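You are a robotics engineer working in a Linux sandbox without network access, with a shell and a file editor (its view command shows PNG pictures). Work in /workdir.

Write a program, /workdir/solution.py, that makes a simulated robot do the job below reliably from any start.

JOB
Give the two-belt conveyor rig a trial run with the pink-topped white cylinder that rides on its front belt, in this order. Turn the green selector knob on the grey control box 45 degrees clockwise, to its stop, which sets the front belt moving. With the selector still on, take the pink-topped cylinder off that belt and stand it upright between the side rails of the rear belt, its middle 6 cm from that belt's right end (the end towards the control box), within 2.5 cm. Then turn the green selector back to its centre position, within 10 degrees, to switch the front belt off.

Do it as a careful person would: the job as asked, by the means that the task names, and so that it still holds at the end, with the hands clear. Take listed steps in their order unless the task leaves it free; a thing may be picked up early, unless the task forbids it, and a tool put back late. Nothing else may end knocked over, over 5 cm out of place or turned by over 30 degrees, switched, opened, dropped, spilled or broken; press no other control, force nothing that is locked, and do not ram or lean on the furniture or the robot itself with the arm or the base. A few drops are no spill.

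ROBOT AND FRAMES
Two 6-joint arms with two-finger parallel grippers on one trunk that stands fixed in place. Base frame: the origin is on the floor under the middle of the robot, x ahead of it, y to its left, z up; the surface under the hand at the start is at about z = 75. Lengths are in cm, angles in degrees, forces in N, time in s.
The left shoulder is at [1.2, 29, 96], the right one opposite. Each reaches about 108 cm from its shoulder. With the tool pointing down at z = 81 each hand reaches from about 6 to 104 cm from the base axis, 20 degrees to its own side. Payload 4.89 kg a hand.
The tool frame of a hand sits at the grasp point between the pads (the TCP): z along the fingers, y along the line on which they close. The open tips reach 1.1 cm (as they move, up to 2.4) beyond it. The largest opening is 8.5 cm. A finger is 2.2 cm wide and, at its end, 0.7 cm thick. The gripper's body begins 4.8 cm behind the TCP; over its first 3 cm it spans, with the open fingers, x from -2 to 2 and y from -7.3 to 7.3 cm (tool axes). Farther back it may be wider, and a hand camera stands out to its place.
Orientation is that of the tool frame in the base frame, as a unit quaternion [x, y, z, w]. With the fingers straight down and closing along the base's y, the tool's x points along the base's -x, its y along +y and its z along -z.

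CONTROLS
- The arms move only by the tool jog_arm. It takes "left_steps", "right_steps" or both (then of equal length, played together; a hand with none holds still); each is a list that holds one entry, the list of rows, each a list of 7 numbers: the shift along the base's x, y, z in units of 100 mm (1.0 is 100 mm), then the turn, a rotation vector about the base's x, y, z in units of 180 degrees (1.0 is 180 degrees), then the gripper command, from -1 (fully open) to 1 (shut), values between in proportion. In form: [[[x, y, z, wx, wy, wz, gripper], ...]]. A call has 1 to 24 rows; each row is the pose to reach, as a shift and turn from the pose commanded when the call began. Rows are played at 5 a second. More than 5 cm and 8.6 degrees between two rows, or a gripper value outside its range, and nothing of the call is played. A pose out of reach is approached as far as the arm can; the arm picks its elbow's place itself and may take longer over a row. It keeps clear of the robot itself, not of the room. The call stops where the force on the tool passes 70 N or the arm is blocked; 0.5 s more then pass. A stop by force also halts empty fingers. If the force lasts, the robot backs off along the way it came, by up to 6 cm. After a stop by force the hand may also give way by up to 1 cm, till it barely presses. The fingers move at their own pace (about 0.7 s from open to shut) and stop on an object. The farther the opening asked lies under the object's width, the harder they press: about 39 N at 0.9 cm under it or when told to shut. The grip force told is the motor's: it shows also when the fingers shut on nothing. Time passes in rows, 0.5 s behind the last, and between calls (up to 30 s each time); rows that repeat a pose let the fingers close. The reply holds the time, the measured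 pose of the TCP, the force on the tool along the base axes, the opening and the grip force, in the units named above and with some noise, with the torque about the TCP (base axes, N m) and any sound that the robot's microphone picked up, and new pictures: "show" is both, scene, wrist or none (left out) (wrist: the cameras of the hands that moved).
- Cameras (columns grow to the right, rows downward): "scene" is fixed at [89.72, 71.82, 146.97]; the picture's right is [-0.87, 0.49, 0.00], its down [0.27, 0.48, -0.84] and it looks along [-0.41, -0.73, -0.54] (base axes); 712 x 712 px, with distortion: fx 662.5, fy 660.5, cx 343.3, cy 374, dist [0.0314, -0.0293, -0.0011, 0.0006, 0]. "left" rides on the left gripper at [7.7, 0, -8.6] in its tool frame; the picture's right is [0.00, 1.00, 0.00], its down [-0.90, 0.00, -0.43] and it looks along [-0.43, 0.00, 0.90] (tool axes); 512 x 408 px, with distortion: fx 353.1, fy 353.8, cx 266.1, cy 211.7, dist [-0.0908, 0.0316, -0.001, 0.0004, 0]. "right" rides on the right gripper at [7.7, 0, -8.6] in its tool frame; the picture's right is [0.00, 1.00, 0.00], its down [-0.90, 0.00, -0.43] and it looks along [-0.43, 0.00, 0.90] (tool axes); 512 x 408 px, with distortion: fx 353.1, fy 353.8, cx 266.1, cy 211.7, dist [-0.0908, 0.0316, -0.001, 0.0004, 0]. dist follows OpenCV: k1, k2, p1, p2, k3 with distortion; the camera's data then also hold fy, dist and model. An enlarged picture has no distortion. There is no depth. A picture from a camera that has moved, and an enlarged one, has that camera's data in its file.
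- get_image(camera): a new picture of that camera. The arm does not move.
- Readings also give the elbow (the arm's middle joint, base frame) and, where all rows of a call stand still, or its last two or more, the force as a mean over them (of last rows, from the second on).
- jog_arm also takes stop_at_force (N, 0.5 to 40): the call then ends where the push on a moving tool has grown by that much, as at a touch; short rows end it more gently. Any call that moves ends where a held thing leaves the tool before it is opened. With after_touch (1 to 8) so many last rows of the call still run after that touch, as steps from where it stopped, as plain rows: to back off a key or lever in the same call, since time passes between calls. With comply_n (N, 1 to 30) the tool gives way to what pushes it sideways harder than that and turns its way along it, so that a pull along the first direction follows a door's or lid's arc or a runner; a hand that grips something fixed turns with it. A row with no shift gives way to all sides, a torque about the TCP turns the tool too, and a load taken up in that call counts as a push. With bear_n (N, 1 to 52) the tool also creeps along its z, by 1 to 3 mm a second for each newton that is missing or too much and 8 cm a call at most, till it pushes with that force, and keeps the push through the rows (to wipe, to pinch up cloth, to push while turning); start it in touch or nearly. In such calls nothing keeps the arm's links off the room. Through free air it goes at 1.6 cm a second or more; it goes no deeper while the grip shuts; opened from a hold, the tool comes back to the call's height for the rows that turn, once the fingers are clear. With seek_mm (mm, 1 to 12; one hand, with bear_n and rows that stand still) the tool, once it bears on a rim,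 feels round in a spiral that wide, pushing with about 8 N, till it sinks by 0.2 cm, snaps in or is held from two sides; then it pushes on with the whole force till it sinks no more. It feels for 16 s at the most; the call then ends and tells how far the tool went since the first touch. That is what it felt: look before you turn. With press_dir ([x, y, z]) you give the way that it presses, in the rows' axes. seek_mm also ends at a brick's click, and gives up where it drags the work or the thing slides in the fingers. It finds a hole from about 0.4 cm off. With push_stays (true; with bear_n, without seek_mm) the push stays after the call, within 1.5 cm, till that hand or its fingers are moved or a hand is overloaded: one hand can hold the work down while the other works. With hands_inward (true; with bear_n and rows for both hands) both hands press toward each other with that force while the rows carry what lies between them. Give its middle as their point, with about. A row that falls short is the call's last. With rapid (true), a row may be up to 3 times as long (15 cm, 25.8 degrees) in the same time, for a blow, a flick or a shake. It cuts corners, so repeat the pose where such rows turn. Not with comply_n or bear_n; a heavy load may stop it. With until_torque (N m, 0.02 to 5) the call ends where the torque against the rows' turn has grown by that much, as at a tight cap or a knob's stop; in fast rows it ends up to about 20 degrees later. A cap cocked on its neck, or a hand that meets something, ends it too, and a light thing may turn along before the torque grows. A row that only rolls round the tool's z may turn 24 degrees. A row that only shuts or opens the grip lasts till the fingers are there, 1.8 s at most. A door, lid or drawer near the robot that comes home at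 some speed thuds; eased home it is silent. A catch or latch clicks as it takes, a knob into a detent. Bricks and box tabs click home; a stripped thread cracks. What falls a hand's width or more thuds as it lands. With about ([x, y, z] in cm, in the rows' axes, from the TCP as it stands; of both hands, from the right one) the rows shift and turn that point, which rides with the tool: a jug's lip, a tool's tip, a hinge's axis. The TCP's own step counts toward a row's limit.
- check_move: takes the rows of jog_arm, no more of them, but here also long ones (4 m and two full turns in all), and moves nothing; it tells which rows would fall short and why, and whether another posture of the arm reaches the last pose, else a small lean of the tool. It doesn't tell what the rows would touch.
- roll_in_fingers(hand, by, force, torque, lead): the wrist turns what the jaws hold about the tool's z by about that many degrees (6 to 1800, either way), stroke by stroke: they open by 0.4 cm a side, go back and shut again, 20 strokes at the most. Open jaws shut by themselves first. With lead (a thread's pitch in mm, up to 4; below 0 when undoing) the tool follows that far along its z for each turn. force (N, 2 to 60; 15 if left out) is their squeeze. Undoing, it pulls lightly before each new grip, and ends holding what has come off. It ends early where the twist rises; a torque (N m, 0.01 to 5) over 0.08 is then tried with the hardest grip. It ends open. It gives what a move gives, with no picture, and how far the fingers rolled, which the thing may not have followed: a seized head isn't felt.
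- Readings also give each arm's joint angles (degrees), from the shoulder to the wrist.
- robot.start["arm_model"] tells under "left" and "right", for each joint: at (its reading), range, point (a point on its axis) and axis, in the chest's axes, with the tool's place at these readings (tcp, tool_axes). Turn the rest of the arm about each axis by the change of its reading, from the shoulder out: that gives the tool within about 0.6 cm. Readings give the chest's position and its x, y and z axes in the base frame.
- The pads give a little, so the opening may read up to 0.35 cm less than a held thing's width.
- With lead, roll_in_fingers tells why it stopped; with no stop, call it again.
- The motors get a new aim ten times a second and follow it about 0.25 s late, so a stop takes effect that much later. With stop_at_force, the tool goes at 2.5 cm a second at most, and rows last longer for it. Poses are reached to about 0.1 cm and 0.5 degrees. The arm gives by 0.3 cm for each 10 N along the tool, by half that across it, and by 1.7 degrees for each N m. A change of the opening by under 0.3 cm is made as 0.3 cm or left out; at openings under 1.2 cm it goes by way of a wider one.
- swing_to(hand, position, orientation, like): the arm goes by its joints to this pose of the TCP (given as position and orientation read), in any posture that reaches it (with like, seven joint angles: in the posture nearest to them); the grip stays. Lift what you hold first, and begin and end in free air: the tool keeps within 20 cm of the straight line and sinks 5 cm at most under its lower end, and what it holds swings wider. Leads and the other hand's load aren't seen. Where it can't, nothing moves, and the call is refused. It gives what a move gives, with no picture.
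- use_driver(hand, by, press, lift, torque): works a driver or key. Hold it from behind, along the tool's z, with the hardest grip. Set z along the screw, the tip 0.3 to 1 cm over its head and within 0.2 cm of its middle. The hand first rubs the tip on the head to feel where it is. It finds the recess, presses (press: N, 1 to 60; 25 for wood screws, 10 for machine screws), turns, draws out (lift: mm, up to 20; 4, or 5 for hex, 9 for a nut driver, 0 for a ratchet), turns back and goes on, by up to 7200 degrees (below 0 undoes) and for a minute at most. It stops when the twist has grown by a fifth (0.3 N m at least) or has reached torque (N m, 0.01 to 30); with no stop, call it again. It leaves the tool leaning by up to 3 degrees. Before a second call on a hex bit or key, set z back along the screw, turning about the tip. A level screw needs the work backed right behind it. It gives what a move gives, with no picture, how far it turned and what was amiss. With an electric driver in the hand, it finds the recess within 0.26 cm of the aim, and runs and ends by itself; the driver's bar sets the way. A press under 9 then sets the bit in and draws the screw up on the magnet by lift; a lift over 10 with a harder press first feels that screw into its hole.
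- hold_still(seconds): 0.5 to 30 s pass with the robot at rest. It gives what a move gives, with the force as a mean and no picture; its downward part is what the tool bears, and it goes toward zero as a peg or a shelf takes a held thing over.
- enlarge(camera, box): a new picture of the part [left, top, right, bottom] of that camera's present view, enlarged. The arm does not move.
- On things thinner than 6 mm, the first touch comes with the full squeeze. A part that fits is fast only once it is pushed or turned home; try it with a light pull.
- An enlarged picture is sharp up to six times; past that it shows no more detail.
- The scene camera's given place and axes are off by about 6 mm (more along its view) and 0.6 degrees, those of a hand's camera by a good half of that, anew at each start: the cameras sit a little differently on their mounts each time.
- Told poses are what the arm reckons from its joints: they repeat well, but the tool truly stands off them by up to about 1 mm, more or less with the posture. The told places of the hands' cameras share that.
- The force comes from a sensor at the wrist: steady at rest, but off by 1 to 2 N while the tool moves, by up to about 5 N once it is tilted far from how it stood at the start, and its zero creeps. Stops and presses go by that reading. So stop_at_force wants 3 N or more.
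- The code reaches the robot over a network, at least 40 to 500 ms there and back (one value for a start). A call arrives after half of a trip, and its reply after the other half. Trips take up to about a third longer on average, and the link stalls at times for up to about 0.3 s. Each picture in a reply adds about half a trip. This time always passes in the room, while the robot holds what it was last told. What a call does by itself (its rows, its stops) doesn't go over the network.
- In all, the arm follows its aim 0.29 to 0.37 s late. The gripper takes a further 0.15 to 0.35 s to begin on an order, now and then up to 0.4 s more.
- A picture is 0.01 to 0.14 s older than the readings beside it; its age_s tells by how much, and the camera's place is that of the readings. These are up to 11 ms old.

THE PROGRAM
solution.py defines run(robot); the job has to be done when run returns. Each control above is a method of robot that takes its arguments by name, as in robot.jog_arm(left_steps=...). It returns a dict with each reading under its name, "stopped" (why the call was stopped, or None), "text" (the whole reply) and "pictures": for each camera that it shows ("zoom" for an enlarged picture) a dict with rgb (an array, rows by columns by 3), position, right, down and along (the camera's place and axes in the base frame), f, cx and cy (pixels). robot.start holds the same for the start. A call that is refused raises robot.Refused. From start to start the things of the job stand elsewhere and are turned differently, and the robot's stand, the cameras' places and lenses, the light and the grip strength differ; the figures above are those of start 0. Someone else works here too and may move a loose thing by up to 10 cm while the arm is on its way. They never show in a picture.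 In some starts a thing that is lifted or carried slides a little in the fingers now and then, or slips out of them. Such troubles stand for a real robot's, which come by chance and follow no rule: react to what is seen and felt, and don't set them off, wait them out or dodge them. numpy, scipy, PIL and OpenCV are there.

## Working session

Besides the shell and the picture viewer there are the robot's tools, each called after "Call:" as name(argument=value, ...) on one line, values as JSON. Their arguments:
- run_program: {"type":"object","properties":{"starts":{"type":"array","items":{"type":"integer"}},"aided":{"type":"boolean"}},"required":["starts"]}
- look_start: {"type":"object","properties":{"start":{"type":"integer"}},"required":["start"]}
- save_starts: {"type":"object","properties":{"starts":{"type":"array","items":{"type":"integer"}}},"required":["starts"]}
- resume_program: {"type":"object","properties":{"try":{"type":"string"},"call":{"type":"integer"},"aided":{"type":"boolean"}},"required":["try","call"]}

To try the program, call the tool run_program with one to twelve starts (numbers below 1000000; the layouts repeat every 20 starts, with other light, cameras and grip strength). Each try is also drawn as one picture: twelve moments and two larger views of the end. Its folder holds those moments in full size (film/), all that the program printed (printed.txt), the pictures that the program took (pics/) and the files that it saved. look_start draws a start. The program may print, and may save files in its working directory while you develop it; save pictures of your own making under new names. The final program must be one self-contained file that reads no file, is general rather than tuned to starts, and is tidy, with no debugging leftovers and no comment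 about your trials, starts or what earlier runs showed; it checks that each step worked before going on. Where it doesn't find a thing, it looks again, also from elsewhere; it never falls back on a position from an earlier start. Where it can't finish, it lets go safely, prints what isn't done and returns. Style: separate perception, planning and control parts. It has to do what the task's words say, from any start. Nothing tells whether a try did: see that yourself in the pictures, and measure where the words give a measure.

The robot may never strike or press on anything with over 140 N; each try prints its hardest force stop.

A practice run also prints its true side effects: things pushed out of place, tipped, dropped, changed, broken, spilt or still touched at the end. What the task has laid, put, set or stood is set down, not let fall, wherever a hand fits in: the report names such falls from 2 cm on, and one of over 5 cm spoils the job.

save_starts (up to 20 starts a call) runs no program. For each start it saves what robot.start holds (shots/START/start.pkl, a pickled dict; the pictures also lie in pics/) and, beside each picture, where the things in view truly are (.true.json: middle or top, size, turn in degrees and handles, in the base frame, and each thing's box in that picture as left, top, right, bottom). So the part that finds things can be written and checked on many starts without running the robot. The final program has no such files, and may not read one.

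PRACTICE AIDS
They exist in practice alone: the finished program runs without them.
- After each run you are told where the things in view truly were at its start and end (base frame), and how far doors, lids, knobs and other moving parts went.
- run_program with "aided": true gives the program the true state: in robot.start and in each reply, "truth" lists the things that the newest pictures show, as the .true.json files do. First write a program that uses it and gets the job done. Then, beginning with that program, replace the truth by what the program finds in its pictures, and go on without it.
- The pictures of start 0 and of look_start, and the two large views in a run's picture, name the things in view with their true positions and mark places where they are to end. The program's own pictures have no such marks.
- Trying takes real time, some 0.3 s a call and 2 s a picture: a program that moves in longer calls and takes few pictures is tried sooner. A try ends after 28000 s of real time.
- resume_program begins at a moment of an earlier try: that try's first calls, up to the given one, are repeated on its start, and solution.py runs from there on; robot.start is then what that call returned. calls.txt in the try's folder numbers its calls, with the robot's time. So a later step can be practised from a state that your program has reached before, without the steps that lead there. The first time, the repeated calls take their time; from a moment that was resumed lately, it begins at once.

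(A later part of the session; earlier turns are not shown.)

View /workdir/runs/016_start208/film.png

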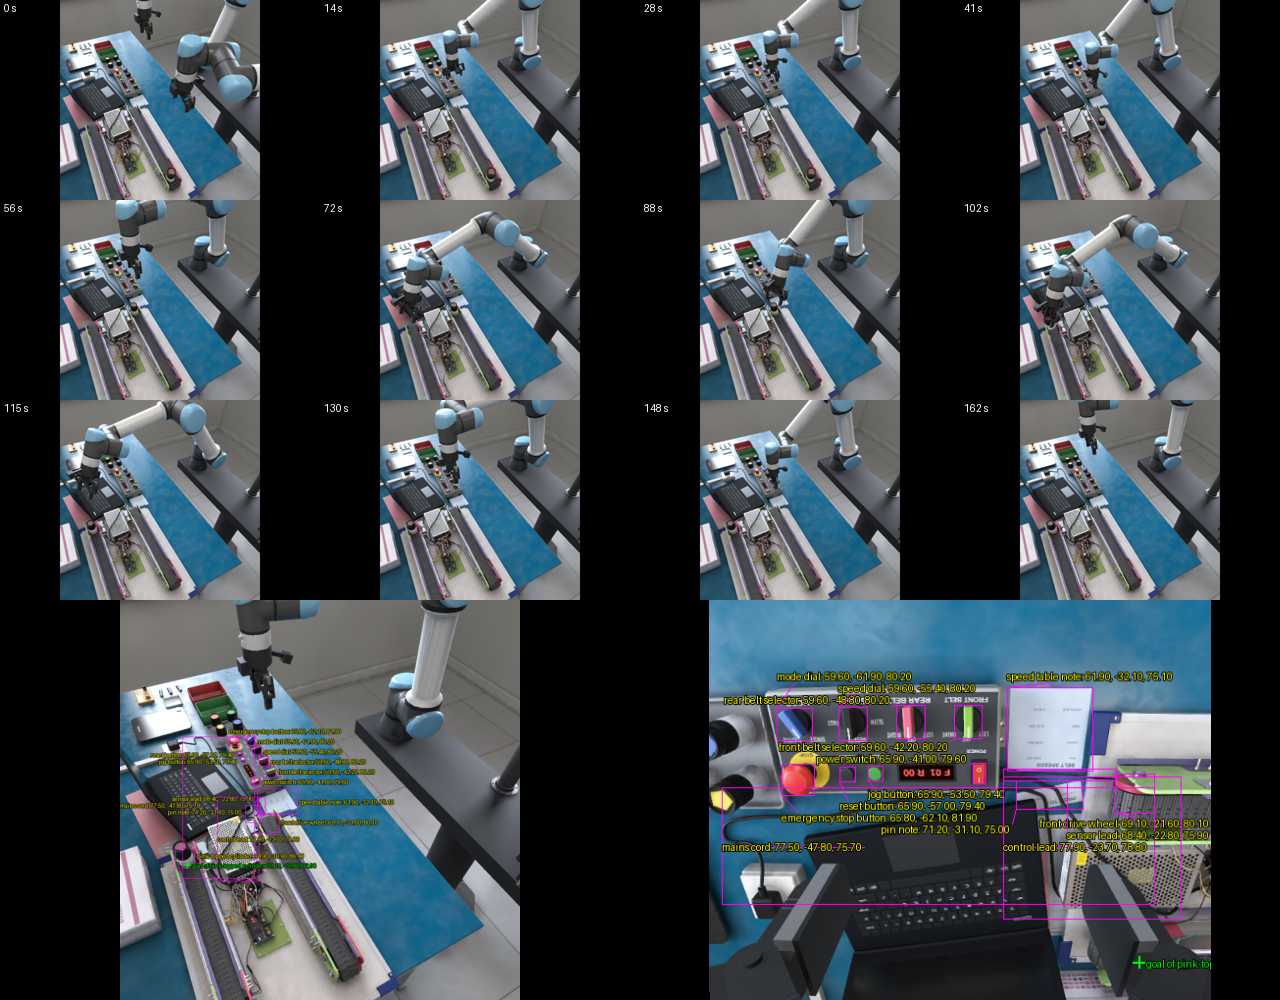

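Call:
run_program(starts=[210,211,212,213,214,215,216,217,218,219])

```text
start 210: the program ran to its end; ended at 146 s after 67 calls; force stops 0; side effects: none; picture: runs/017_start210/film.png
truly, at the start (base frame, cm): front belt selector middle [49.6, -37.2, 80.2], turned to 0.0 degrees (shut -45.0, open 45.0); pink-topped cylinder middle [60.0, 28.9, 86.4], turned -90.0 degrees; rear belt right end top [85.1, -11.8, 82.9], turned -90.0 degrees; power switch middle [55.9, -36.0, 79.6], turned to 11.0 degrees (shut -11.0, open 11.0); rear belt selector middle [49.6, -43.8, 80.2], turned to 0.0 degrees (shut -45.0, open 45.0); pink-spot cap middle [60.0, 28.9, 89.6], turned -90.0 degrees; speed dial middle [49.6, -50.4, 80.2], turned to 90.0 degrees (shut 0.0, open 180.0); front drive wheel middle [59.1, -16.6, 80.1], turned to 0.0 degrees (shut 0.0, open 360.0); jog button middle [55.9, -48.5, 79.4], slid to -0.0 (shut 0.0, open 0.3); speed table note middle [51.9, -27.1, 75.1], its own corners [[46.7, -22.1, 75.0], [46.6, -32.1, 75.0], [57.1, -32.1, 75.0], [57.2, -22.1, 75.0]], 100% lying open; reset button middle [55.9, -52.0, 79.4], slid to -0.0 (shut 0.0, open 0.3); emergency stop button middle [55.8, -57.1, 81.9], slid to 0.0 (shut 0.0, open 0.6); mode dial middle [49.6, -56.9, 80.2], turned to 0.0 degrees (shut 0.0, open 60.0); pin note middle [61.2, -26.1, 75.0], its own corners [[58.7, -22.0, 75.0], [60.6, -30.8, 75.0], [63.6, -30.1, 75.0], [61.7, -21.3, 75.0]], 100% lying open; sensor lead middle [58.4, -17.8, 75.9]; control lead middle [67.9, -18.7, 78.8]
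truly, at the end (base frame, cm): front belt selector middle [49.6, -37.2, 80.2], turned to -0.0 degrees (shut -45.0, open 45.0); pink-topped cylinder middle [85.0, -11.8, 86.4], turned -98.0 degrees; rear belt right end top [85.1, -11.8, 82.9], turned -90.0 degrees; rear belt selector middle [49.6, -43.8, 80.2], turned to 0.0 degrees (shut -45.0, open 45.0); power switch middle [55.9, -36.0, 79.6], turned to 11.0 degrees (shut -11.0, open 11.0); speed dial middle [49.6, -50.4, 80.2], turned to 90.0 degrees (shut 0.0, open 180.0); jog button middle [55.9, -48.5, 79.4], slid to -0.0 (shut 0.0, open 0.3); reset button middle [55.9, -52.0, 79.4], slid to -0.0 (shut 0.0, open 0.3); emergency stop button middle [55.8, -57.1, 81.9], slid to 0.0 (shut 0.0, open 0.6); mode dial middle [49.6, -56.9, 80.2], turned to 0.0 degrees (shut 0.0, open 60.0); speed table note middle [51.9, -27.1, 75.1], its own corners [[46.7, -22.1, 75.0], [46.6, -32.1, 75.0], [57.1, -32.1, 75.0], [57.2, -22.1, 75.0]], 100% lying open; front drive wheel middle [59.1, -16.6, 80.1], turned to 925.2 degrees (shut 0.0, open 360.0); pin note middle [61.2, -26.1, 75.0], its own corners [[58.7, -22.0, 75.0], [60.6, -30.8, 75.0], [63.6, -30.1, 75.0], [61.7, -21.3, 75.0]], 100% lying open; mains cord middle [67.5, -42.8, 75.7]; front idler wheel middle [59.1, 30.9, 80.1], turned to 925.2 degrees (shut 0.0, open 360.0); sensor lead middle [58.4, -17.8, 75.9]
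truly, parts that move: front belt selector turns from -45 (shut) to 45 (open) degrees: 0 at the start, 0 to 45 on the way, -0 at the end; power switch turns from -11 (shut) to 11 (open) degrees: 11 at the start, 11 to 11 on the way, 11 at the end; rear belt selector turns from -45 (shut) to 45 (open) degrees: 0 at the start, 0 to 0 on the way, 0 at the end; speed dial turns from 0 (shut) to 180 (open) degrees: 90 at the start, 90 to 90 on the way, 90 at the end; front drive wheel turns from 0 (shut) to 360 (open) degrees: 0 at the start, 0 to 925.2 on the way, 925.2 at the end; jog button slides from 0 (shut) to 3 (open) mm: -0 at the start, -0 to -0 on the way, -0 at the end; reset button slides from 0 (shut) to 3 (open) mm: -0 at the start, -0 to -0 on the way, -0 at the end; emergency stop button slides from 0 (shut) to 6 (open) mm: 0 at the start, 0 to 0 on the way, 0 at the end
Done: turning the green selector on.
Done: standing the cylinder on the rear belt.
Done: turning the green selector back to its centre.

start 211: the program ran to its end; ended at 135 s after 67 calls; force stops 0; side effects: none; picture: runs/017_start211/film.png
truly, at the start (base frame, cm): front belt selector middle [49.6, -27.2, 80.2], turned to 0.0 degrees (shut -45.0, open 45.0); pink-topped cylinder middle [60.0, 34.6, 86.4], turned -90.0 degrees; rear belt right end top [85.0, -1.8, 82.9], turned -90.0 degrees; pink-spot cap middle [60.0, 34.6, 89.6], turned -90.0 degrees; power switch middle [55.9, -26.0, 79.6], turned to 11.0 degrees (shut -11.0, open 11.0); rear belt selector middle [49.6, -33.8, 80.2], turned to 0.0 degrees (shut -45.0, open 45.0); jog button middle [55.9, -38.5, 79.4], slid to -0.0 (shut 0.0, open 0.3); speed dial middle [49.6, -40.4, 80.2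], turned to 90.0 degrees (shut 0.0, open 180.0); front idler wheel middle [59.1, 40.9, 80.1], turned to 0.0 degrees (shut 0.0, open 360.0); reset button middle [55.9, -42.0, 79.4], slid to -0.0 (shut 0.0, open 0.3); emergency stop button middle [55.8, -47.1, 81.9], slid to 0.0 (shut 0.0, open 0.6); front drive wheel middle [59.1, -6.6, 80.1], turned to 0.0 degrees (shut 0.0, open 360.0); speed table note middle [51.9, -17.1, 75.1], its own corners [[46.6, -12.1, 75.0], [46.6, -22.1, 75.0], [57.1, -22.1, 75.0], [57.1, -12.1, 75.0]], 100% lying open; mode dial middle [49.6, -46.9, 80.2], turned to 0.0 degrees (shut 0.0, open 60.0); pin note middle [61.1, -16.1, 75.0], its own corners [[58.7, -12.0, 75.0], [60.6, -20.8, 75.0], [63.6, -20.1, 75.0], [61.7, -11.3, 75.0]], 100% lying open; mains cord middle [67.5, -32.8, 75.7]
truly, at the end (base frame, cm): front belt selector middle [49.6, -27.2, 80.2], turned to -0.0 degrees (shut -45.0, open 45.0); pink-topped cylinder middle [85.1, -1.7, 86.4], turned -99.0 degrees; rear belt right end top [85.0, -1.8, 82.9], turned -90.0 degrees; rear belt selector middle [49.6, -33.8, 80.2], turned to 0.0 degrees (shut -45.0, open 45.0); power switch middle [55.9, -26.0, 79.6], turned to 11.0 degrees (shut -11.0, open 11.0); speed dial middle [49.6, -40.4, 80.2], turned to 90.0 degrees (shut 0.0, open 180.0); jog button middle [55.9, -38.5, 79.4], slid to -0.0 (shut 0.0, open 0.3); reset button middle [55.9, -42.0, 79.4], slid to -0.0 (shut 0.0, open 0.3); emergency stop button middle [55.8, -47.1, 81.9], slid to 0.0 (shut 0.0, open 0.6); mode dial middle [49.6, -46.9, 80.2], turned to 0.0 degrees (shut 0.0, open 60.0); speed table note middle [51.9, -17.1, 75.1], its own corners [[46.6, -12.1, 75.0], [46.6, -22.1, 75.0], [57.1, -22.1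, 75.0], [57.1, -12.1, 75.0]], 100% lying open; front drive wheel middle [59.1, -6.6, 80.1], turned to 830.9 degrees (shut 0.0, open 360.0); pin note middle [61.1, -16.1, 75.0], its own corners [[58.7, -12.0, 75.0], [60.6, -20.8, 75.0], [63.6, -20.1, 75.0], [61.7, -11.3, 75.0]], 100% lying open; front idler wheel middle [59.1, 40.9, 80.1], turned to 830.9 degrees (shut 0.0, open 360.0); mains cord middle [67.5, -32.8, 75.7]; sensor lead middle [58.4, -7.8, 75.9]
truly, parts that move: front belt selector turns from -45 (shut) to 45 (open) degrees: 0 at the start, 0 to 45 on the way, -0 at the end; power switch turns from -11 (shut) to 11 (open) degrees: 11 at the start, 11 to 11 on the way, 11 at the end; rear belt selector turns from -45 (shut) to 45 (open) degrees: 0 at the start, 0 to 0 on the way, 0 at the end; jog button slides from 0 (shut) to 3 (open) mm: -0 at the start, -0 to -0 on the way, -0 at the end; speed dial turns from 0 (shut) to 180 (open) degrees: 90 at the start, 90 to 90 on the way, 90 at the end; front idler wheel turns from 0 (shut) to 360 (open) degrees: 0 at the start, 0 to 830.9 on the way, 830.9 at the end; reset button slides from 0 (shut) to 3 (open) mm: -0 at the start, -0 to -0 on the way, -0 at the end; emergency stop button slides from 0 (shut) to 6 (open) mm: 0 at the start, 0 to 0 on the way, 0 at the end
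Done: turning the green selector on.
Done: standing the cylinder on the rear belt.
Done: turning the green selector back to its centre.

start 212: the program ran to its end; ended at 134 s after 67 calls; force stops 0; side effects: none; picture: runs/017_start212/film.png
truly, at the start (base frame, cm): front belt selector middle [49.6, -32.2, 80.2], turned to 0.0 degrees (shut -45.0, open 45.0); pink-topped cylinder middle [60.0, 33.9, 86.4], turned -90.0 degrees; rear belt right end top [85.0, -6.8, 82.9], turned -90.0 degrees; pink-spot cap middle [60.0, 33.9, 89.6], turned -90.0 degrees; power switch middle [55.9, -31.0, 79.6], turned to 11.0 degrees (shut -11.0, open 11.0); rear belt selector middle [49.6, -38.8, 80.2], turned to 0.0 degrees (shut -45.0, open 45.0); front idler wheel middle [59.1, 35.9, 80.1], turned to 0.0 degrees (shut 0.0, open 360.0); speed dial middle [49.6, -45.4, 80.2], turned to 90.0 degrees (shut 0.0, open 180.0); jog button middle [55.9, -43.5, 79.4], slid to -0.0 (shut 0.0, open 0.3); reset button middle [55.9, -47.0, 79.4], slid to -0.0 (shut 0.0, open 0.3); emergency stop button middle [55.8, -52.1, 81.9], slid to 0.0 (shut 0.0, open 0.6); mode dial middle [49.6, -51.9, 80.2], turned to 0.0 degrees (shut 0.0, open 60.0); front drive wheel middle [59.0, -11.6, 80.1], turned to 0.0 degrees (shut 0.0, open 360.0); speed table note middle [51.9, -22.1, 75.1], its own corners [[46.6, -17.1, 75.0], [46.6, -27.1, 75.0], [57.1, -27.1, 75.0], [57.1, -17.1, 75.0]], 100% lying open; pin note middle [61.1, -21.1, 75.0], its own corners [[58.7, -17.0, 75.0], [60.6, -25.8, 75.0], [63.6, -25.1, 75.0], [61.7, -16.3, 75.0]], 100% lying open; mains cord middle [67.5, -37.8, 75.7]
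truly, at the end (base frame, cm): front belt selector middle [49.6, -32.2, 80.2], turned to 0.0 degrees (shut -45.0, open 45.0); pink-topped cylinder middle [85.1, -6.9, 86.4], turned -98.0 degrees; rear belt right end top [85.0, -6.8, 82.9], turned -90.0 degrees; rear belt selector middle [49.6, -38.8, 80.2], turned to 0.0 degrees (shut -45.0, open 45.0); power switch middle [55.9, -31.0, 79.6], turned to 11.0 degrees (shut -11.0, open 11.0); speed dial middle [49.6, -45.4, 80.2], turned to 90.0 degrees (shut 0.0, open 180.0); jog button middle [55.9, -43.5, 79.4], slid to -0.0 (shut 0.0, open 0.3); reset button middle [55.9, -47.0, 79.4], slid to -0.0 (shut 0.0, open 0.3); emergency stop button middle [55.8, -52.1, 81.9], slid to 0.0 (shut 0.0, open 0.6); mode dial middle [49.6, -51.9, 80.2], turned to 0.0 degrees (shut 0.0, open 60.0); speed table note middle [51.9, -22.1, 75.1], its own corners [[46.6, -17.1, 75.0], [46.6, -27.1, 75.0], [57.1, -27.1, 75.0], [57.1, -17.1, 75.0]], 100% lying open; front drive wheel middle [59.0, -11.6, 80.1], turned to 925.2 degrees (shut 0.0, open 360.0); pin note middle [61.1, -21.1, 75.0], its own corners [[58.7, -17.0, 75.0], [60.6, -25.8, 75.0], [63.6, -25.1, 75.0], [61.7, -16.3, 75.0]], 100% lying open; front idler wheel middle [59.1, 35.9, 80.1], turned to 925.2 degrees (shut 0.0, open 360.0); mains cord middle [67.5, -37.8, 75.7]; sensor lead middle [58.4, -12.8, 75.9]
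truly, parts that move: front belt selector turns from -45 (shut) to 45 (open) degrees: 0 at the start, 0 to 45 on the way, 0 at the end; power switch turns from -11 (shut) to 11 (open) degrees: 11 at the start, 11 to 11 on the way, 11 at the end; rear belt selector turns from -45 (shut) to 45 (open) degrees: 0 at the start, 0 to 0 on the way, 0 at the end; front idler wheel turns from 0 (shut) to 360 (open) degrees: 0 at the start, 0 to 925.2 on the way, 925.2 at the end; speed dial turns from 0 (shut) to 180 (open) degrees: 90 at the start, 90 to 90 on the way, 90 at the end; jog button slides from 0 (shut) to 3 (open) mm: -0 at the start, -0 to -0 on the way, -0 at the end; reset button slides from 0 (shut) to 3 (open) mm: -0 at the start, -0 to -0 on the way, -0 at the end; emergency stop button slides from 0 (shut) to 6 (open) mm: 0 at the start, 0 to 0 on the way, 0 at the end
Done: turning the green selector on.
Done: standing the cylinder on the rear belt.
Done: turning the green selector back to its centre.

start 213: the program ran to its end; ended at 134 s after 67 calls; force stops 0; side effects: none; picture: runs/017_start213/film.png
truly, at the start (base frame, cm): front belt selector middle [49.6, -37.2, 80.2], turned to 0.0 degrees (shut -45.0, open 45.0); pink-topped cylinder middle [60.0, 28.9, 86.4], turned -90.0 degrees; rear belt right end top [85.0, -11.8, 82.9], turned -90.0 degrees; pink-spot cap middle [60.0, 28.9, 89.6], turned -90.0 degrees; emergency stop button middle [55.8, -57.1, 81.9], slid to 0.0 (shut 0.0, open 0.6); reset button middle [55.9, -52.0, 79.4], slid to -0.0 (shut 0.0, open 0.3); jog button middle [55.9, -48.5, 79.4], slid to -0.0 (shut 0.0, open 0.3); speed dial middle [49.6, -50.4, 80.2], turned to 90.0 degrees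 (shut 0.0, open 180.0); yellow-spot cap middle [57.9, -66.7, 82.1], turned 10.0 degrees; mode dial middle [49.6, -56.9, 80.2], turned to 0.0 degrees (shut 0.0, open 60.0); rear belt selector middle [49.6, -43.8, 80.2], turned to 0.0 degrees (shut -45.0, open 45.0); blue-spot cap middle [51.1, -66.7, 82.1], turned -90.0 degrees; power switch middle [55.9, -36.0, 79.6], turned to 11.0 degrees (shut -11.0, open 11.0); front idler wheel middle [59.1, 30.9, 80.1], turned to 0.0 degrees (shut 0.0, open 360.0); yellow-topped cylinder middle [57.9, -66.7, 78.9], turned 10.0 degrees; mains cord middle [67.5, -42.8, 75.7]
truly, at the end (base frame, cm): front belt selector middle [49.6, -37.2, 80.2], turned to 0.0 degrees (shut -45.0, open 45.0); pink-topped cylinder middle [84.9, -12.0, 86.4], turned -101.0 degrees; rear belt right end top [85.0, -11.8, 82.9], turned -90.0 degrees; rear belt selector middle [49.6, -43.8, 80.2], turned to 0.0 degrees (shut -45.0, open 45.0); power switch middle [55.9, -36.0, 79.6], turned to 11.0 degrees (shut -11.0, open 11.0); speed dial middle [49.6, -50.4, 80.2], turned to 90.0 degrees (shut 0.0, open 180.0); jog button middle [55.9, -48.5, 79.4], slid to -0.0 (shut 0.0, open 0.3); reset button middle [55.9, -52.0, 79.4], slid to -0.0 (shut 0.0, open 0.3); emergency stop button middle [55.8, -57.1, 81.9], slid to 0.0 (shut 0.0, open 0.6); mode dial middle [49.6, -56.9, 80.2], turned to 0.0 degrees (shut 0.0, open 60.0); speed table note middle [51.9, -27.1, 75.1], its own corners [[46.6, -22.1, 75.0], [46.6, -32.1, 75.0], [57.1, -32.1, 75.0], [57.1, -22.1, 75.0]], 100% lying open; front drive wheel middle [59.0, -16.6, 80.1], turned to 925.2 degrees (shut 0.0, open 360.0); pin note middle [61.1, -26.1, 75.0], its own corners [[58.7, -22.0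, 75.0], [60.6, -30.8, 75.0], [63.6, -30.1, 75.0], [61.7, -21.3, 75.0]], 100% lying open; mains cord middle [67.5, -42.8, 75.7]; front idler wheel middle [59.1, 30.9, 80.1], turned to 925.2 degrees (shut 0.0, open 360.0); sensor lead middle [58.4, -17.8, 75.9]
truly, parts that move: front belt selector turns from -45 (shut) to 45 (open) degrees: 0 at the start, -0.3 to 45 on the way, 0 at the end; emergency stop button slides from 0 (shut) to 6 (open) mm: 0 at the start, 0 to 0 on the way, 0 at the end; reset button slides from 0 (shut) to 3 (open) mm: -0 at the start, -0 to -0 on the way, -0 at the end; jog button slides from 0 (shut) to 3 (open) mm: -0 at the start, -0 to -0 on the way, -0 at the end; speed dial turns from 0 (shut) to 180 (open) degrees: 90 at the start, 90 to 90 on the way, 90 at the end; mode dial turns from 0 (shut) to 60 (open) degrees: 0 at the start, 0 to 0 on the way, 0 at the end; rear belt selector turns from -45 (shut) to 45 (open) degrees: 0 at the start, 0 to 0 on the way, 0 at the end; power switch turns from -11 (shut) to 11 (open) degrees: 11 at the start, 11 to 11 on the way, 11 at the end
Done: turning the green selector on.
Done: standing the cylinder on the rear belt.
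Done: turning the green selector back to its centre.

start 214: the program ran to its end; ended at 128 s after 67 calls; force stops 0; side effects: none; picture: runs/017_start214/film.png
truly, at the start (base frame, cm): front belt selector middle [54.6, -37.2, 80.2], turned to 0.0 degrees (shut -45.0, open 45.0); pink-topped cylinder middle [65.0, 28.9, 86.4], turned -90.0 degrees; rear belt right end top [90.0, -11.8, 82.9], turned -90.0 degrees; emergency stop button middle [60.8, -57.1, 81.9], slid to 0.0 (shut 0.0, open 0.6); speed dial middle [54.6, -50.4, 80.2], turned to 90.0 degrees (shut 0.0, open 180.0); rear belt selector middle [54.6, -43.8, 80.2], turned to 0.0 degrees (shut -45.0, open 45.0); jog button middle [60.9, -48.5, 79.4], slid to -0.0 (shut 0.0, open 0.3); reset button middle [60.9, -52.0, 79.4], slid to -0.0 (shut 0.0, open 0.3); mode dial middle [54.6, -56.9, 80.2], turned to 0.0 degrees (shut 0.0, open 60.0); power switch middle [60.9, -36.0, 79.6], turned to 11.0 degrees (shut -11.0, open 11.0); blue-spot cap middle [56.1, -66.7, 82.1], turned -90.0 degrees; yellow-spot cap middle [62.9, -66.7, 82.1], turned 10.0 degrees; blue-topped cylinder middle [56.1, -66.7, 78.9], turned -90.0 degrees; yellow-topped cylinder middle [62.9, -66.7, 78.9], turned 10.0 degrees; mains cord middle [72.5, -42.8, 75.7]; green-spot cap middle [56.1, -73.9, 82.1], turned -40.0 degrees
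truly, at the end (base frame, cm): front belt selector middle [54.6, -37.2, 80.2], turned to 0.5 degrees (shut -45.0, open 45.0); pink-topped cylinder middle [89.8, -12.0, 86.4], turned -97.0 degrees; rear belt right end top [90.0, -11.8, 82.9], turned -90.0 degrees; rear belt selector middle [54.6, -43.8, 80.2], turned to 0.0 degrees (shut -45.0, open 45.0); power switch middle [60.9, -36.0, 79.6], turned to 11.0 degrees (shut -11.0, open 11.0); speed dial middle [54.6, -50.4, 80.2], turned to 90.0 degrees (shut 0.0, open 180.0); jog button middle [60.9, -48.5, 79.4], slid to -0.0 (shut 0.0, open 0.3); reset button middle [60.9, -52.0, 79.4], slid to -0.0 (shut 0.0, open 0.3); emergency stop button middle [60.8, -57.1, 81.9], slid to 0.0 (shut 0.0, open 0.6); mode dial middle [54.6, -56.9, 80.2], turned to 0.0 degrees (shut 0.0, open 60.0); speed table note middle [56.9, -27.1, 75.1], its own corners [[51.6, -22.1, 75.0], [51.6, -32.1, 75.0], [62.1, -32.1, 75.0], [62.1, -22.1, 75.0]], 100% lying open; front drive wheel middle [64.0, -16.6, 80.1], turned to 925.2 degrees (shut 0.0, open 360.0); pin note middle [66.1, -26.1, 75.0], its own corners [[63.7, -22.0, 75.0], [65.6, -30.8, 75.0], [68.6, -30.1, 75.0], [66.7, -21.3, 75.0]], 100% lying open; mains cord middle [72.5, -42.8, 75.7]; sensor lead middle [63.4, -17.8, 75.9]; blue-spot cap middle [56.1, -66.7, 82.1], turned -90.0 degrees
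truly, parts that move: front belt selector turns from -45 (shut) to 45 (open) degrees: 0 at the start, 0 to 45 on the way, 0.5 at the end; emergency stop button slides from 0 (shut) to 6 (open) mm: 0 at the start, 0 to 0 on the way, 0 at the end; speed dial turns from 0 (shut) to 180 (open) degrees: 90 at the start, 90 to 90 on the way, 90 at the end; rear belt selector turns from -45 (shut) to 45 (open) degrees: 0 at the start, 0 to 0 on the way, 0 at the end; jog button slides from 0 (shut) to 3 (open) mm: -0 at the start, -0 to -0 on the way, -0 at the end; reset button slides from 0 (shut) to 3 (open) mm: -0 at the start, -0 to -0 on the way, -0 at the end; mode dial turns from 0 (shut) to 60 (open) degrees: 0 at the start, 0 to 0 on the way, 0 at the end; power switch turns from -11 (shut) to 11 (open) degrees: 11 at the start, 11 to 11 on the way, 11 at the end
Done: turning the green selector on.
Done: standing the cylinder on the rear belt.
Done: turning the green selector back to its centre.

start 215: the program ran to its end; ended at 130 s after 67 calls; force stops 0; side effects: none; picture: runs/017_start215/film.png
truly, at the start (base frame, cm): front belt selector middle [54.6, -32.2, 80.2], turned to 0.0 degrees (shut -45.0, open 45.0); pink-topped cylinder middle [65.0, 33.9, 86.4], turned -90.0 degrees; rear belt right end top [90.0, -6.8, 82.9], turned -90.0 degrees; pink-spot cap middle [65.0, 33.9, 89.6], turned -90.0 degrees; power switch middle [60.9, -31.0, 79.6], turned to 11.0 degrees (shut -11.0, open 11.0); rear belt selector middle [54.6, -38.8, 80.2], turned to 0.0 degrees (shut -45.0, open 45.0); jog button middle [60.9, -43.5, 79.4], slid to -0.0 (shut 0.0, open 0.3); speed dial middle [54.6, -45.4, 80.2], turned to 90.0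 degrees (shut 0.0, open 180.0); front drive wheel middle [64.0, -11.6, 80.1], turned to 0.0 degrees (shut 0.0, open 360.0); speed table note middle [56.9, -22.1, 75.1], its own corners [[51.6, -17.1, 75.0], [51.6, -27.1, 75.0], [62.1, -27.1, 75.0], [62.1, -17.1, 75.0]], 100% lying open; reset button middle [60.9, -47.0, 79.4], slid to -0.0 (shut 0.0, open 0.3); pin note middle [66.1, -21.1, 75.0], its own corners [[63.7, -17.0, 75.0], [65.6, -25.8, 75.0], [68.6, -25.1, 75.0], [66.7, -16.3, 75.0]], 100% lying open; emergency stop button middle [60.8, -52.1, 81.9], slid to 0.0 (shut 0.0, open 0.6); front idler wheel middle [64.1, 35.9, 80.1], turned to 0.0 degrees (shut 0.0, open 360.0); sensor lead middle [63.4, -12.8, 75.9]; control lead middle [72.9, -13.7, 78.8]
truly, at the end (base frame, cm): front belt selector middle [54.6, -32.2, 80.2], turned to 0.1 degrees (shut -45.0, open 45.0); pink-topped cylinder middle [89.8, -6.9, 86.4], turned -98.0 degrees; rear belt right end top [90.0, -6.8, 82.9], turned -90.0 degrees; rear belt selector middle [54.6, -38.8, 80.2], turned to 0.0 degrees (shut -45.0, open 45.0); power switch middle [60.9, -31.0, 79.6], turned to 11.0 degrees (shut -11.0, open 11.0); speed dial middle [54.6, -45.4, 80.2], turned to 90.0 degrees (shut 0.0, open 180.0); jog button middle [60.9, -43.5, 79.4], slid to -0.0 (shut 0.0, open 0.3); reset button middle [60.9, -47.0, 79.4], slid to -0.0 (shut 0.0, open 0.3); emergency stop button middle [60.8, -52.1, 81.9], slid to 0.0 (shut 0.0, open 0.6); mode dial middle [54.6, -51.9, 80.2], turned to 0.0 degrees (shut 0.0, open 60.0); speed table note middle [56.9, -22.1, 75.1], its own corners [[51.6, -17.1, 75.0], [51.6, -27.1, 75.0], [62.1, -27.1, 75.0], [62.1, -17.1, 75.0]], 100% lying open; front drive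 wheel middle [64.0, -11.6, 80.1], turned to 925.2 degrees (shut 0.0, open 360.0); pin note middle [66.1, -21.1, 75.0], its own corners [[63.7, -17.0, 75.0], [65.6, -25.8, 75.0], [68.6, -25.1, 75.0], [66.7, -16.3, 75.0]], 100% lying open; mains cord middle [72.5, -37.8, 75.7]; sensor lead middle [63.4, -12.8, 75.9]; blue-spot cap middle [56.1, -61.7, 82.1], turned -90.0 degrees
truly, parts that move: front belt selector turns from -45 (shut) to 45 (open) degrees: 0 at the start, 0 to 45 on the way, 0.1 at the end; power switch turns from -11 (shut) to 11 (open) degrees: 11 at the start, 11 to 11 on the way, 11 at the end; rear belt selector turns from -45 (shut) to 45 (open) degrees: 0 at the start, 0 to 0 on the way, 0 at the end; jog button slides from 0 (shut) to 3 (open) mm: -0 at the start, -0 to -0 on the way, -0 at the end; speed dial turns from 0 (shut) to 180 (open) degrees: 90 at the start, 90 to 90 on the way, 90 at the end; front drive wheel turns from 0 (shut) to 360 (open) degrees: 0 at the start, 0 to 925.2 on the way, 925.2 at the end; reset button slides from 0 (shut) to 3 (open) mm: -0 at the start, -0 to -0 on the way, -0 at the end; emergency stop button slides from 0 (shut) to 6 (open) mm: 0 at the start, 0 to 0 on the way, 0 at the end
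Done: turning the green selector on.
Done: standing the cylinder on the rear belt.
Done: turning the green selector back to its centre.

start 216: the program ran to its end; ended at 139 s after 67 calls; force stops 0; side effects: none; picture: runs/017_start216/film.png
truly, at the start (base frame, cm): front belt selector middle [64.6, -37.2, 80.2], turned to 0.0 degrees (shut -45.0, open 45.0); pink-topped cylinder middle [75.0, 28.9, 86.4], turned -90.0 degrees; rear belt right end top [100.1, -11.8, 82.9], turned -90.0 degrees; rear belt selector middle [64.6, -43.8, 80.2], turned to 0.0 degrees (shut -45.0, open 45.0); speed dial middle [64.6, -50.4, 80.2], turned to 90.0 degrees (shut 0.0, open 180.0); power switch middle [70.9, -36.0, 79.6], turned to 11.0 degrees (shut -11.0, open 11.0); pink-spot cap middle [75.0, 28.9, 89.6], turned -90.0 degrees; jog button middle [70.9, -48.5, 79.4], slid to -0.0 (shut 0.0, open 0.3); emergency stop button middle [70.8, -57.1, 81.9], slid to 0.0 (shut 0.0, open 0.6); mode dial middle [64.6, -56.9, 80.2], turned to 0.0 degrees (shut 0.0, open 60.0); reset button middle [70.9, -52.0, 79.4], slid to -0.0 (shut 0.0, open 0.3); blue-spot cap middle [66.1, -66.7, 82.1], turned -90.0 degrees; speed table note middle [66.9, -27.1, 75.1], its own corners [[61.7, -22.1, 75.0], [61.6, -32.1, 75.0], [72.1, -32.1, 75.0], [72.2, -22.1, 75.0]], 100% lying open; yellow-spot cap middle [72.9, -66.7, 82.1], turned 10.0 degrees; blue-topped cylinder middle [66.1, -66.7, 78.9], turned -90.0 degrees; mains cord middle [82.5, -42.8, 75.7]
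truly, at the end (base frame, cm): front belt selector middle [64.6, -37.2, 80.2], turned to 0.2 degrees (shut -45.0, open 45.0); pink-topped cylinder middle [99.8, -11.9, 86.4], turned -95.0 degrees; rear belt right end top [100.1, -11.8, 82.9], turned -90.0 degrees; rear belt selector middle [64.6, -43.8, 80.2], turned to 0.0 degrees (shut -45.0, open 45.0); power switch middle [70.9, -36.0, 79.6], turned to 11.0 degrees (shut -11.0, open 11.0); speed dial middle [64.6, -50.4, 80.2], turned to 90.0 degrees (shut 0.0, open 180.0); jog button middle [70.9, -48.5, 79.4], slid to -0.0 (shut 0.0, open 0.3); reset button middle [70.9, -52.0, 79.4], slid to -0.0 (shut 0.0, open 0.3); emergency stop button middle [70.8, -57.1, 81.9], slid to 0.0 (shut 0.0, open 0.6); mode dial middle [64.6, -56.9, 80.2], turned to 0.0 degrees (shut 0.0, open 60.0); speed table note middle [66.9, -27.1, 75.1], its own corners [[61.7, -22.1, 75.0], [61.6, -32.1, 75.0], [72.1, -32.1, 75.0], [72.2, -22.1, 75.0]], 100% lying open; front drive wheel middle [74.1, -16.6, 80.1], turned to 925.2 degrees (shut 0.0, open 360.0); pin note middle [76.2, -26.1, 75.0], its own corners [[73.7, -22.0, 75.0], [75.6, -30.8, 75.0], [78.6, -30.1, 75.0], [76.7, -21.3, 75.0]], 100% lying open; mains cord middle [82.5, -42.8, 75.7]; sensor lead middle [73.4, -17.8, 75.9]; blue-spot cap middle [66.1, -66.7, 82.1], turned -90.0 degrees
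truly, parts that move: front belt selector turns from -45 (shut) to 45 (open) degrees: 0 at the start, 0 to 45 on the way, 0.2 at the end; rear belt selector turns from -45 (shut) to 45 (open) degrees: 0 at the start, 0 to 0 on the way, 0 at the end; speed dial turns from 0 (shut) to 180 (open) degrees: 90 at the start, 90 to 90 on the way, 90 at the end; power switch turns from -11 (shut) to 11 (open) degrees: 11 at the start, 11 to 11 on the way, 11 at the end; jog button slides from 0 (shut) to 3 (open) mm: -0 at the start, -0 to -0 on the way, -0 at the end; emergency stop button slides from 0 (shut) to 6 (open) mm: 0 at the start, 0 to 0 on the way, 0 at the end; mode dial turns from 0 (shut) to 60 (open) degrees: 0 at the start, 0 to 0 on the way, 0 at the end; reset button slides from 0 (shut) to 3 (open) mm: -0 at the start, -0 to -0 on the way, -0 at the end
Done: turning the green selector on.
Done: standing the cylinder on the rear belt.
Done: turning the green selector back to its centre.

start 217: the program ran to its end; ended at 128 s after 66 calls; force stops 0; side effects: none; picture: runs/017_start217/film.png
truly, at the start (base frame, cm): front belt selector middle [54.6, -37.2, 80.2], turned to 0.0 degrees (shut -45.0, open 45.0); pink-topped cylinder middle [65.0, 28.9, 86.4], turned -90.0 degrees; rear belt right end top [90.0, -11.8, 82.9], turned -90.0 degrees; pink-spot cap middle [65.0, 28.9, 89.6], turned -90.0 degrees; rear belt selector middle [54.6, -43.8, 80.2], turned to 0.0 degrees (shut -45.0, open 45.0); power switch middle [60.9, -36.0, 79.6], turned to 11.0 degrees (shut -11.0, open 11.0); speed dial middle [54.6, -50.4, 80.2], turned to 90.0 degrees (shut 0.0, open 180.0); jog button middle [60.9, -48.5, 79.4], slid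 to -0.0 (shut 0.0, open 0.3); reset button middle [60.9, -52.0, 79.4], slid to -0.0 (shut 0.0, open 0.3); emergency stop button middle [60.8, -57.1, 81.9], slid to 0.0 (shut 0.0, open 0.6); mode dial middle [54.6, -56.9, 80.2], turned to 0.0 degrees (shut 0.0, open 60.0); speed table note middle [56.9, -27.1, 75.1], its own corners [[51.6, -22.1, 75.0], [51.6, -32.1, 75.0], [62.1, -32.1, 75.0], [62.1, -22.1, 75.0]], 100% lying open; front idler wheel middle [64.1, 30.9, 80.1], turned to 0.0 degrees (shut 0.0, open 360.0); front drive wheel middle [64.0, -16.6, 80.1], turned to 0.0 degrees (shut 0.0, open 360.0); pin note middle [66.1, -26.1, 75.0], its own corners [[63.7, -22.0, 75.0], [65.6, -30.8, 75.0], [68.6, -30.1, 75.0], [66.7, -21.3, 75.0]], 100% lying open; blue-spot cap middle [56.1, -66.7, 82.1], turned -90.0 degrees
truly, at the end (base frame, cm): front belt selector middle [54.6, -37.2, 80.2], turned to 0.1 degrees (shut -45.0, open 45.0); pink-topped cylinder middle [89.9, -11.9, 86.4], turned -96.0 degrees; rear belt right end top [90.0, -11.8, 82.9], turned -90.0 degrees; rear belt selector middle [54.6, -43.8, 80.2], turned to 0.0 degrees (shut -45.0, open 45.0); power switch middle [60.9, -36.0, 79.6], turned to 11.0 degrees (shut -11.0, open 11.0); speed dial middle [54.6, -50.4, 80.2], turned to 90.0 degrees (shut 0.0, open 180.0); jog button middle [60.9, -48.5, 79.4], slid to -0.0 (shut 0.0, open 0.3); reset button middle [60.9, -52.0, 79.4], slid to -0.0 (shut 0.0, open 0.3); emergency stop button middle [60.8, -57.1, 81.9], slid to 0.0 (shut 0.0, open 0.6); mode dial middle [54.6, -56.9, 80.2], turned to 0.0 degrees (shut 0.0, open 60.0); speed table note middle [56.9, -27.1, 75.1], its own corners [[51.6, -22.1, 75.0], [51.6, -32.1, 75.0], [62.1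, -32.1, 75.0], [62.1, -22.1, 75.0]], 100% lying open; front drive wheel middle [64.0, -16.6, 80.1], turned to 925.2 degrees (shut 0.0, open 360.0); pin note middle [66.1, -26.1, 75.0], its own corners [[63.7, -22.0, 75.0], [65.6, -30.8, 75.0], [68.6, -30.1, 75.0], [66.7, -21.3, 75.0]], 100% lying open; mains cord middle [72.5, -42.8, 75.7]; sensor lead middle [63.4, -17.8, 75.9]; blue-spot cap middle [56.1, -66.7, 82.1], turned -90.0 degrees
truly, parts that move: front belt selector turns from -45 (shut) to 45 (open) degrees: 0 at the start, 0 to 45 on the way, 0.1 at the end; rear belt selector turns from -45 (shut) to 45 (open) degrees: 0 at the start, 0 to 0 on the way, 0 at the end; power switch turns from -11 (shut) to 11 (open) degrees: 11 at the start, 11 to 11 on the way, 11 at the end; speed dial turns from 0 (shut) to 180 (open) degrees: 90 at the start, 90 to 90 on the way, 90 at the end; jog button slides from 0 (shut) to 3 (open) mm: -0 at the start, -0 to -0 on the way, -0 at the end; reset button slides from 0 (shut) to 3 (open) mm: -0 at the start, -0 to -0 on the way, -0 at the end; emergency stop button slides from 0 (shut) to 6 (open) mm: 0 at the start, 0 to 0 on the way, 0 at the end; mode dial turns from 0 (shut) to 60 (open) degrees: 0 at the start, 0 to 0 on the way, 0 at the end
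Done: turning the green selector on.
Done: standing the cylinder on the rear belt.
Done: turning the green selector back to its centre.

start 218: the program ran to its end; ended at 130 s after 67 calls; force stops 0; side effects: none; picture: runs/017_start218/film.png
truly, at the start (base frame, cm): front belt selector middle [49.6, -32.2, 80.2], turned to 0.0 degrees (shut -45.0, open 45.0); pink-topped cylinder middle [60.0, 33.9, 86.4], turned -90.0 degrees; rear belt right end top [85.0, -6.8, 82.9], turned -90.0 degrees; pink-spot cap middle [60.0, 33.9, 89.6], turned -90.0 degrees; front idler wheel middle [59.1, 35.9, 80.1], turned to 0.0 degrees (shut 0.0, open 360.0); rear belt selector middle [49.6, -38.8, 80.2], turned to 0.0 degrees (shut -45.0, open 45.0); power switch middle [55.9, -31.0, 79.6], turned to 11.0 degrees (shut -11.0, open 11.0); speed dial middle [49.6, -45.4, 80.2], turned to 90.0 degrees (shut 0.0, open 180.0); jog button middle [55.9, -43.5, 79.4], slid to -0.0 (shut 0.0, open 0.3); reset button middle [55.9, -47.0, 79.4], slid to -0.0 (shut 0.0, open 0.3); emergency stop button middle [55.8, -52.1, 81.9], slid to 0.0 (shut 0.0, open 0.6); mode dial middle [49.6, -51.9, 80.2], turned to 0.0 degrees (shut 0.0, open 60.0); front drive wheel middle [59.0, -11.6, 80.1], turned to 0.0 degrees (shut 0.0, open 360.0); speed table note middle [51.9, -22.1, 75.1], its own corners [[46.6, -17.1, 75.0], [46.6, -27.1, 75.0], [57.1, -27.1, 75.0], [57.1, -17.1, 75.0]], 100% lying open; pin note middle [61.1, -21.1, 75.0], its own corners [[58.7, -17.0, 75.0], [60.6, -25.8, 75.0], [63.6, -25.1, 75.0], [61.7, -16.3, 75.0]], 100% lying open; mains cord middle [67.5, -37.8, 75.7]
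truly, at the end (base frame, cm): front belt selector middle [49.6, -32.2, 80.2], turned to 0.0 degrees (shut -45.0, open 45.0); pink-topped cylinder middle [84.9, -6.9, 86.4], turned -98.0 degrees; rear belt right end top [85.0, -6.8, 82.9], turned -90.0 degrees; rear belt selector middle [49.6, -38.8, 80.2], turned to 0.0 degrees (shut -45.0, open 45.0); power switch middle [55.9, -31.0, 79.6], turned to 11.0 degrees (shut -11.0, open 11.0); speed dial middle [49.6, -45.4, 80.2], turned to 90.0 degrees (shut 0.0, open 180.0); jog button middle [55.9, -43.5, 79.4], slid to -0.0 (shut 0.0, open 0.3); reset button middle [55.9, -47.0, 79.4], slid to -0.0 (shut 0.0, open 0.3); emergency stop button middle [55.8, -52.1, 81.9], slid to 0.0 (shut 0.0, open 0.6); mode dial middle [49.6, -51.9, 80.2], turned to 0.0 degrees (shut 0.0, open 60.0); speed table note middle [51.9, -22.1, 75.1], its own corners [[46.6, -17.1, 75.0], [46.6, -27.1, 75.0], [57.1, -27.1, 75.0], [57.1, -17.1, 75.0]], 100% lying open; front drive wheel middle [59.0, -11.6, 80.1], turned to 925.2 degrees (shut 0.0, open 360.0); pin note middle [61.1, -21.1, 75.0], its own corners [[58.7, -17.0, 75.0], [60.6, -25.8, 75.0], [63.6, -25.1, 75.0], [61.7, -16.3, 75.0]], 100% lying open; front idler wheel middle [59.1, 35.9, 80.1], turned to 925.2 degrees (shut 0.0, open 360.0); mains cord middle [67.5, -37.8, 75.7]; sensor lead middle [58.4, -12.8, 75.9]
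truly, parts that move: front belt selector turns from -45 (shut) to 45 (open) degrees: 0 at the start, -0.2 to 45 on the way, 0 at the end; front idler wheel turns from 0 (shut) to 360 (open) degrees: 0 at the start, 0 to 925.2 on the way, 925.2 at the end; rear belt selector turns from -45 (shut) to 45 (open) degrees: 0 at the start, 0 to 0 on the way, 0 at the end; power switch turns from -11 (shut) to 11 (open) degrees: 11 at the start, 11 to 11 on the way, 11 at the end; speed dial turns from 0 (shut) to 180 (open) degrees: 90 at the start, 90 to 90 on the way, 90 at the end; jog button slides from 0 (shut) to 3 (open) mm: -0 at the start, -0 to -0 on the way, -0 at the end; reset button slides from 0 (shut) to 3 (open) mm: -0 at the start, -0 to -0 on the way, -0 at the end; emergency stop button slides from 0 (shut) to 6 (open) mm: 0 at the start, 0 to 0 on the way, 0 at the end
Done: turning the green selector on.
Done: standing the cylinder on the rear belt.
Done: turning the green selector back to its centre.

start 219: the program ran to its end; ended at 153 s after 70 calls; force stops 0; side effects: none; picture: runs/017_start219/film.png
truly, at the start (base frame, cm): front belt selector middle [64.6, -22.2, 80.2], turned to 0.0 degrees (shut -45.0, open 45.0); pink-topped cylinder middle [75.0, 43.9, 86.4], turned -90.0 degrees; rear belt right end top [100.1, 3.2, 82.9], turned -90.0 degrees; pink-spot cap middle [75.0, 43.9, 89.6], turned -90.0 degrees; rear belt selector middle [64.6, -28.8, 80.2], turned to 0.0 degrees (shut -45.0, open 45.0); speed dial middle [64.6, -35.4, 80.2], turned to 90.0 degrees (shut 0.0, open 180.0); power switch middle [70.9, -21.0, 79.6], turned to 11.0 degrees (shut -11.0, open 11.0); jog button middle [70.9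, -33.5, 79.4], slid to -0.0 (shut 0.0, open 0.3); mode dial middle [64.6, -41.9, 80.2], turned to 0.0 degrees (shut 0.0, open 60.0); reset button middle [70.9, -37.0, 79.4], slid to -0.0 (shut 0.0, open 0.3); front idler wheel middle [74.1, 45.9, 80.1], turned to 0.0 degrees (shut 0.0, open 360.0); emergency stop button middle [70.8, -42.1, 81.9], slid to 0.0 (shut 0.0, open 0.6); speed table note middle [66.9, -12.1, 75.1], its own corners [[61.6, -7.1, 75.0], [61.6, -17.1, 75.0], [72.1, -17.1, 75.0], [72.1, -7.1, 75.0]], 100% lying open
truly, at the end (base frame, cm): front belt selector middle [64.6, -22.2, 80.2], turned to 0.0 degrees (shut -45.0, open 45.0); pink-topped cylinder middle [99.8, 3.0, 86.4], turned -81.0 degrees; rear belt right end top [100.1, 3.2, 82.9], turned -90.0 degrees; rear belt selector middle [64.6, -28.8, 80.2], turned to 0.0 degrees (shut -45.0, open 45.0); power switch middle [70.9, -21.0, 79.6], turned to 11.0 degrees (shut -11.0, open 11.0); speed dial middle [64.6, -35.4, 80.2], turned to 90.0 degrees (shut 0.0, open 180.0); jog button middle [70.9, -33.5, 79.4], slid to -0.0 (shut 0.0, open 0.3); reset button middle [70.9, -37.0, 79.4], slid to -0.0 (shut 0.0, open 0.3); emergency stop button middle [70.8, -42.1, 81.9], slid to 0.0 (shut 0.0, open 0.6); mode dial middle [64.6, -41.9, 80.2], turned to 0.0 degrees (shut 0.0, open 60.0); speed table note middle [66.9, -12.1, 75.1], its own corners [[61.6, -7.1, 75.0], [61.6, -17.1, 75.0], [72.1, -17.1, 75.0], [72.1, -7.1, 75.0]], 100% lying open; front drive wheel middle [74.1, -1.6, 80.1], turned to 925.2 degrees (shut 0.0, open 360.0); pin note middle [76.1, -11.1, 75.0], its own corners [[73.7, -7.0, 75.0], [75.6, -15.8, 75.0], [78.6, -15.1, 75.0], [76.7, -6.3, 75.0]], 100% lying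 open; mains cord middle [82.5, -27.8, 75.7]; sensor lead middle [73.4, -2.8, 75.9]; blue-spot cap middle [66.1, -51.7, 82.1], turned -90.0 degrees
truly, parts that move: front belt selector turns from -45 (shut) to 45 (open) degrees: 0 at the start, 0 to 45 on the way, 0 at the end; rear belt selector turns from -45 (shut) to 45 (open) degrees: 0 at the start, 0 to 0 on the way, 0 at the end; speed dial turns from 0 (shut) to 180 (open) degrees: 90 at the start, 90 to 90 on the way, 90 at the end; power switch turns from -11 (shut) to 11 (open) degrees: 11 at the start, 11 to 11 on the way, 11 at the end; jog button slides from 0 (shut) to 3 (open) mm: -0 at the start, -0 to -0 on the way, -0 at the end; mode dial turns from 0 (shut) to 60 (open) degrees: 0 at the start, 0 to 0 on the way, 0 at the end; reset button slides from 0 (shut) to 3 (open) mm: -0 at the start, -0 to -0 on the way, -0 at the end; front idler wheel turns from 0 (shut) to 360 (open) degrees: 0 at the start, 0 to 925.2 on the way, 925.2 at the end
Done: turning the green selector on.
Done: standing the cylinder on the rear belt.
Done: turning the green selector back to its centre.
```

```bash
cd /workdir && md5sum solution.py runs/01[67]_start*/solution.py | cut -c1-32 | sort | uniq -c && cat runs/01[67]_start*/printed.txt | sort | uniq -c && grep -c "_Spy\|_faked" solution.py
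```

```text
     21 95a3749cd7fd6269ef308061de8625c1
     20 Done: standing the cylinder on the rear belt.
     20 Done: turning the green selector back to its centre.
     20 Done: turning the green selector on.
0
```

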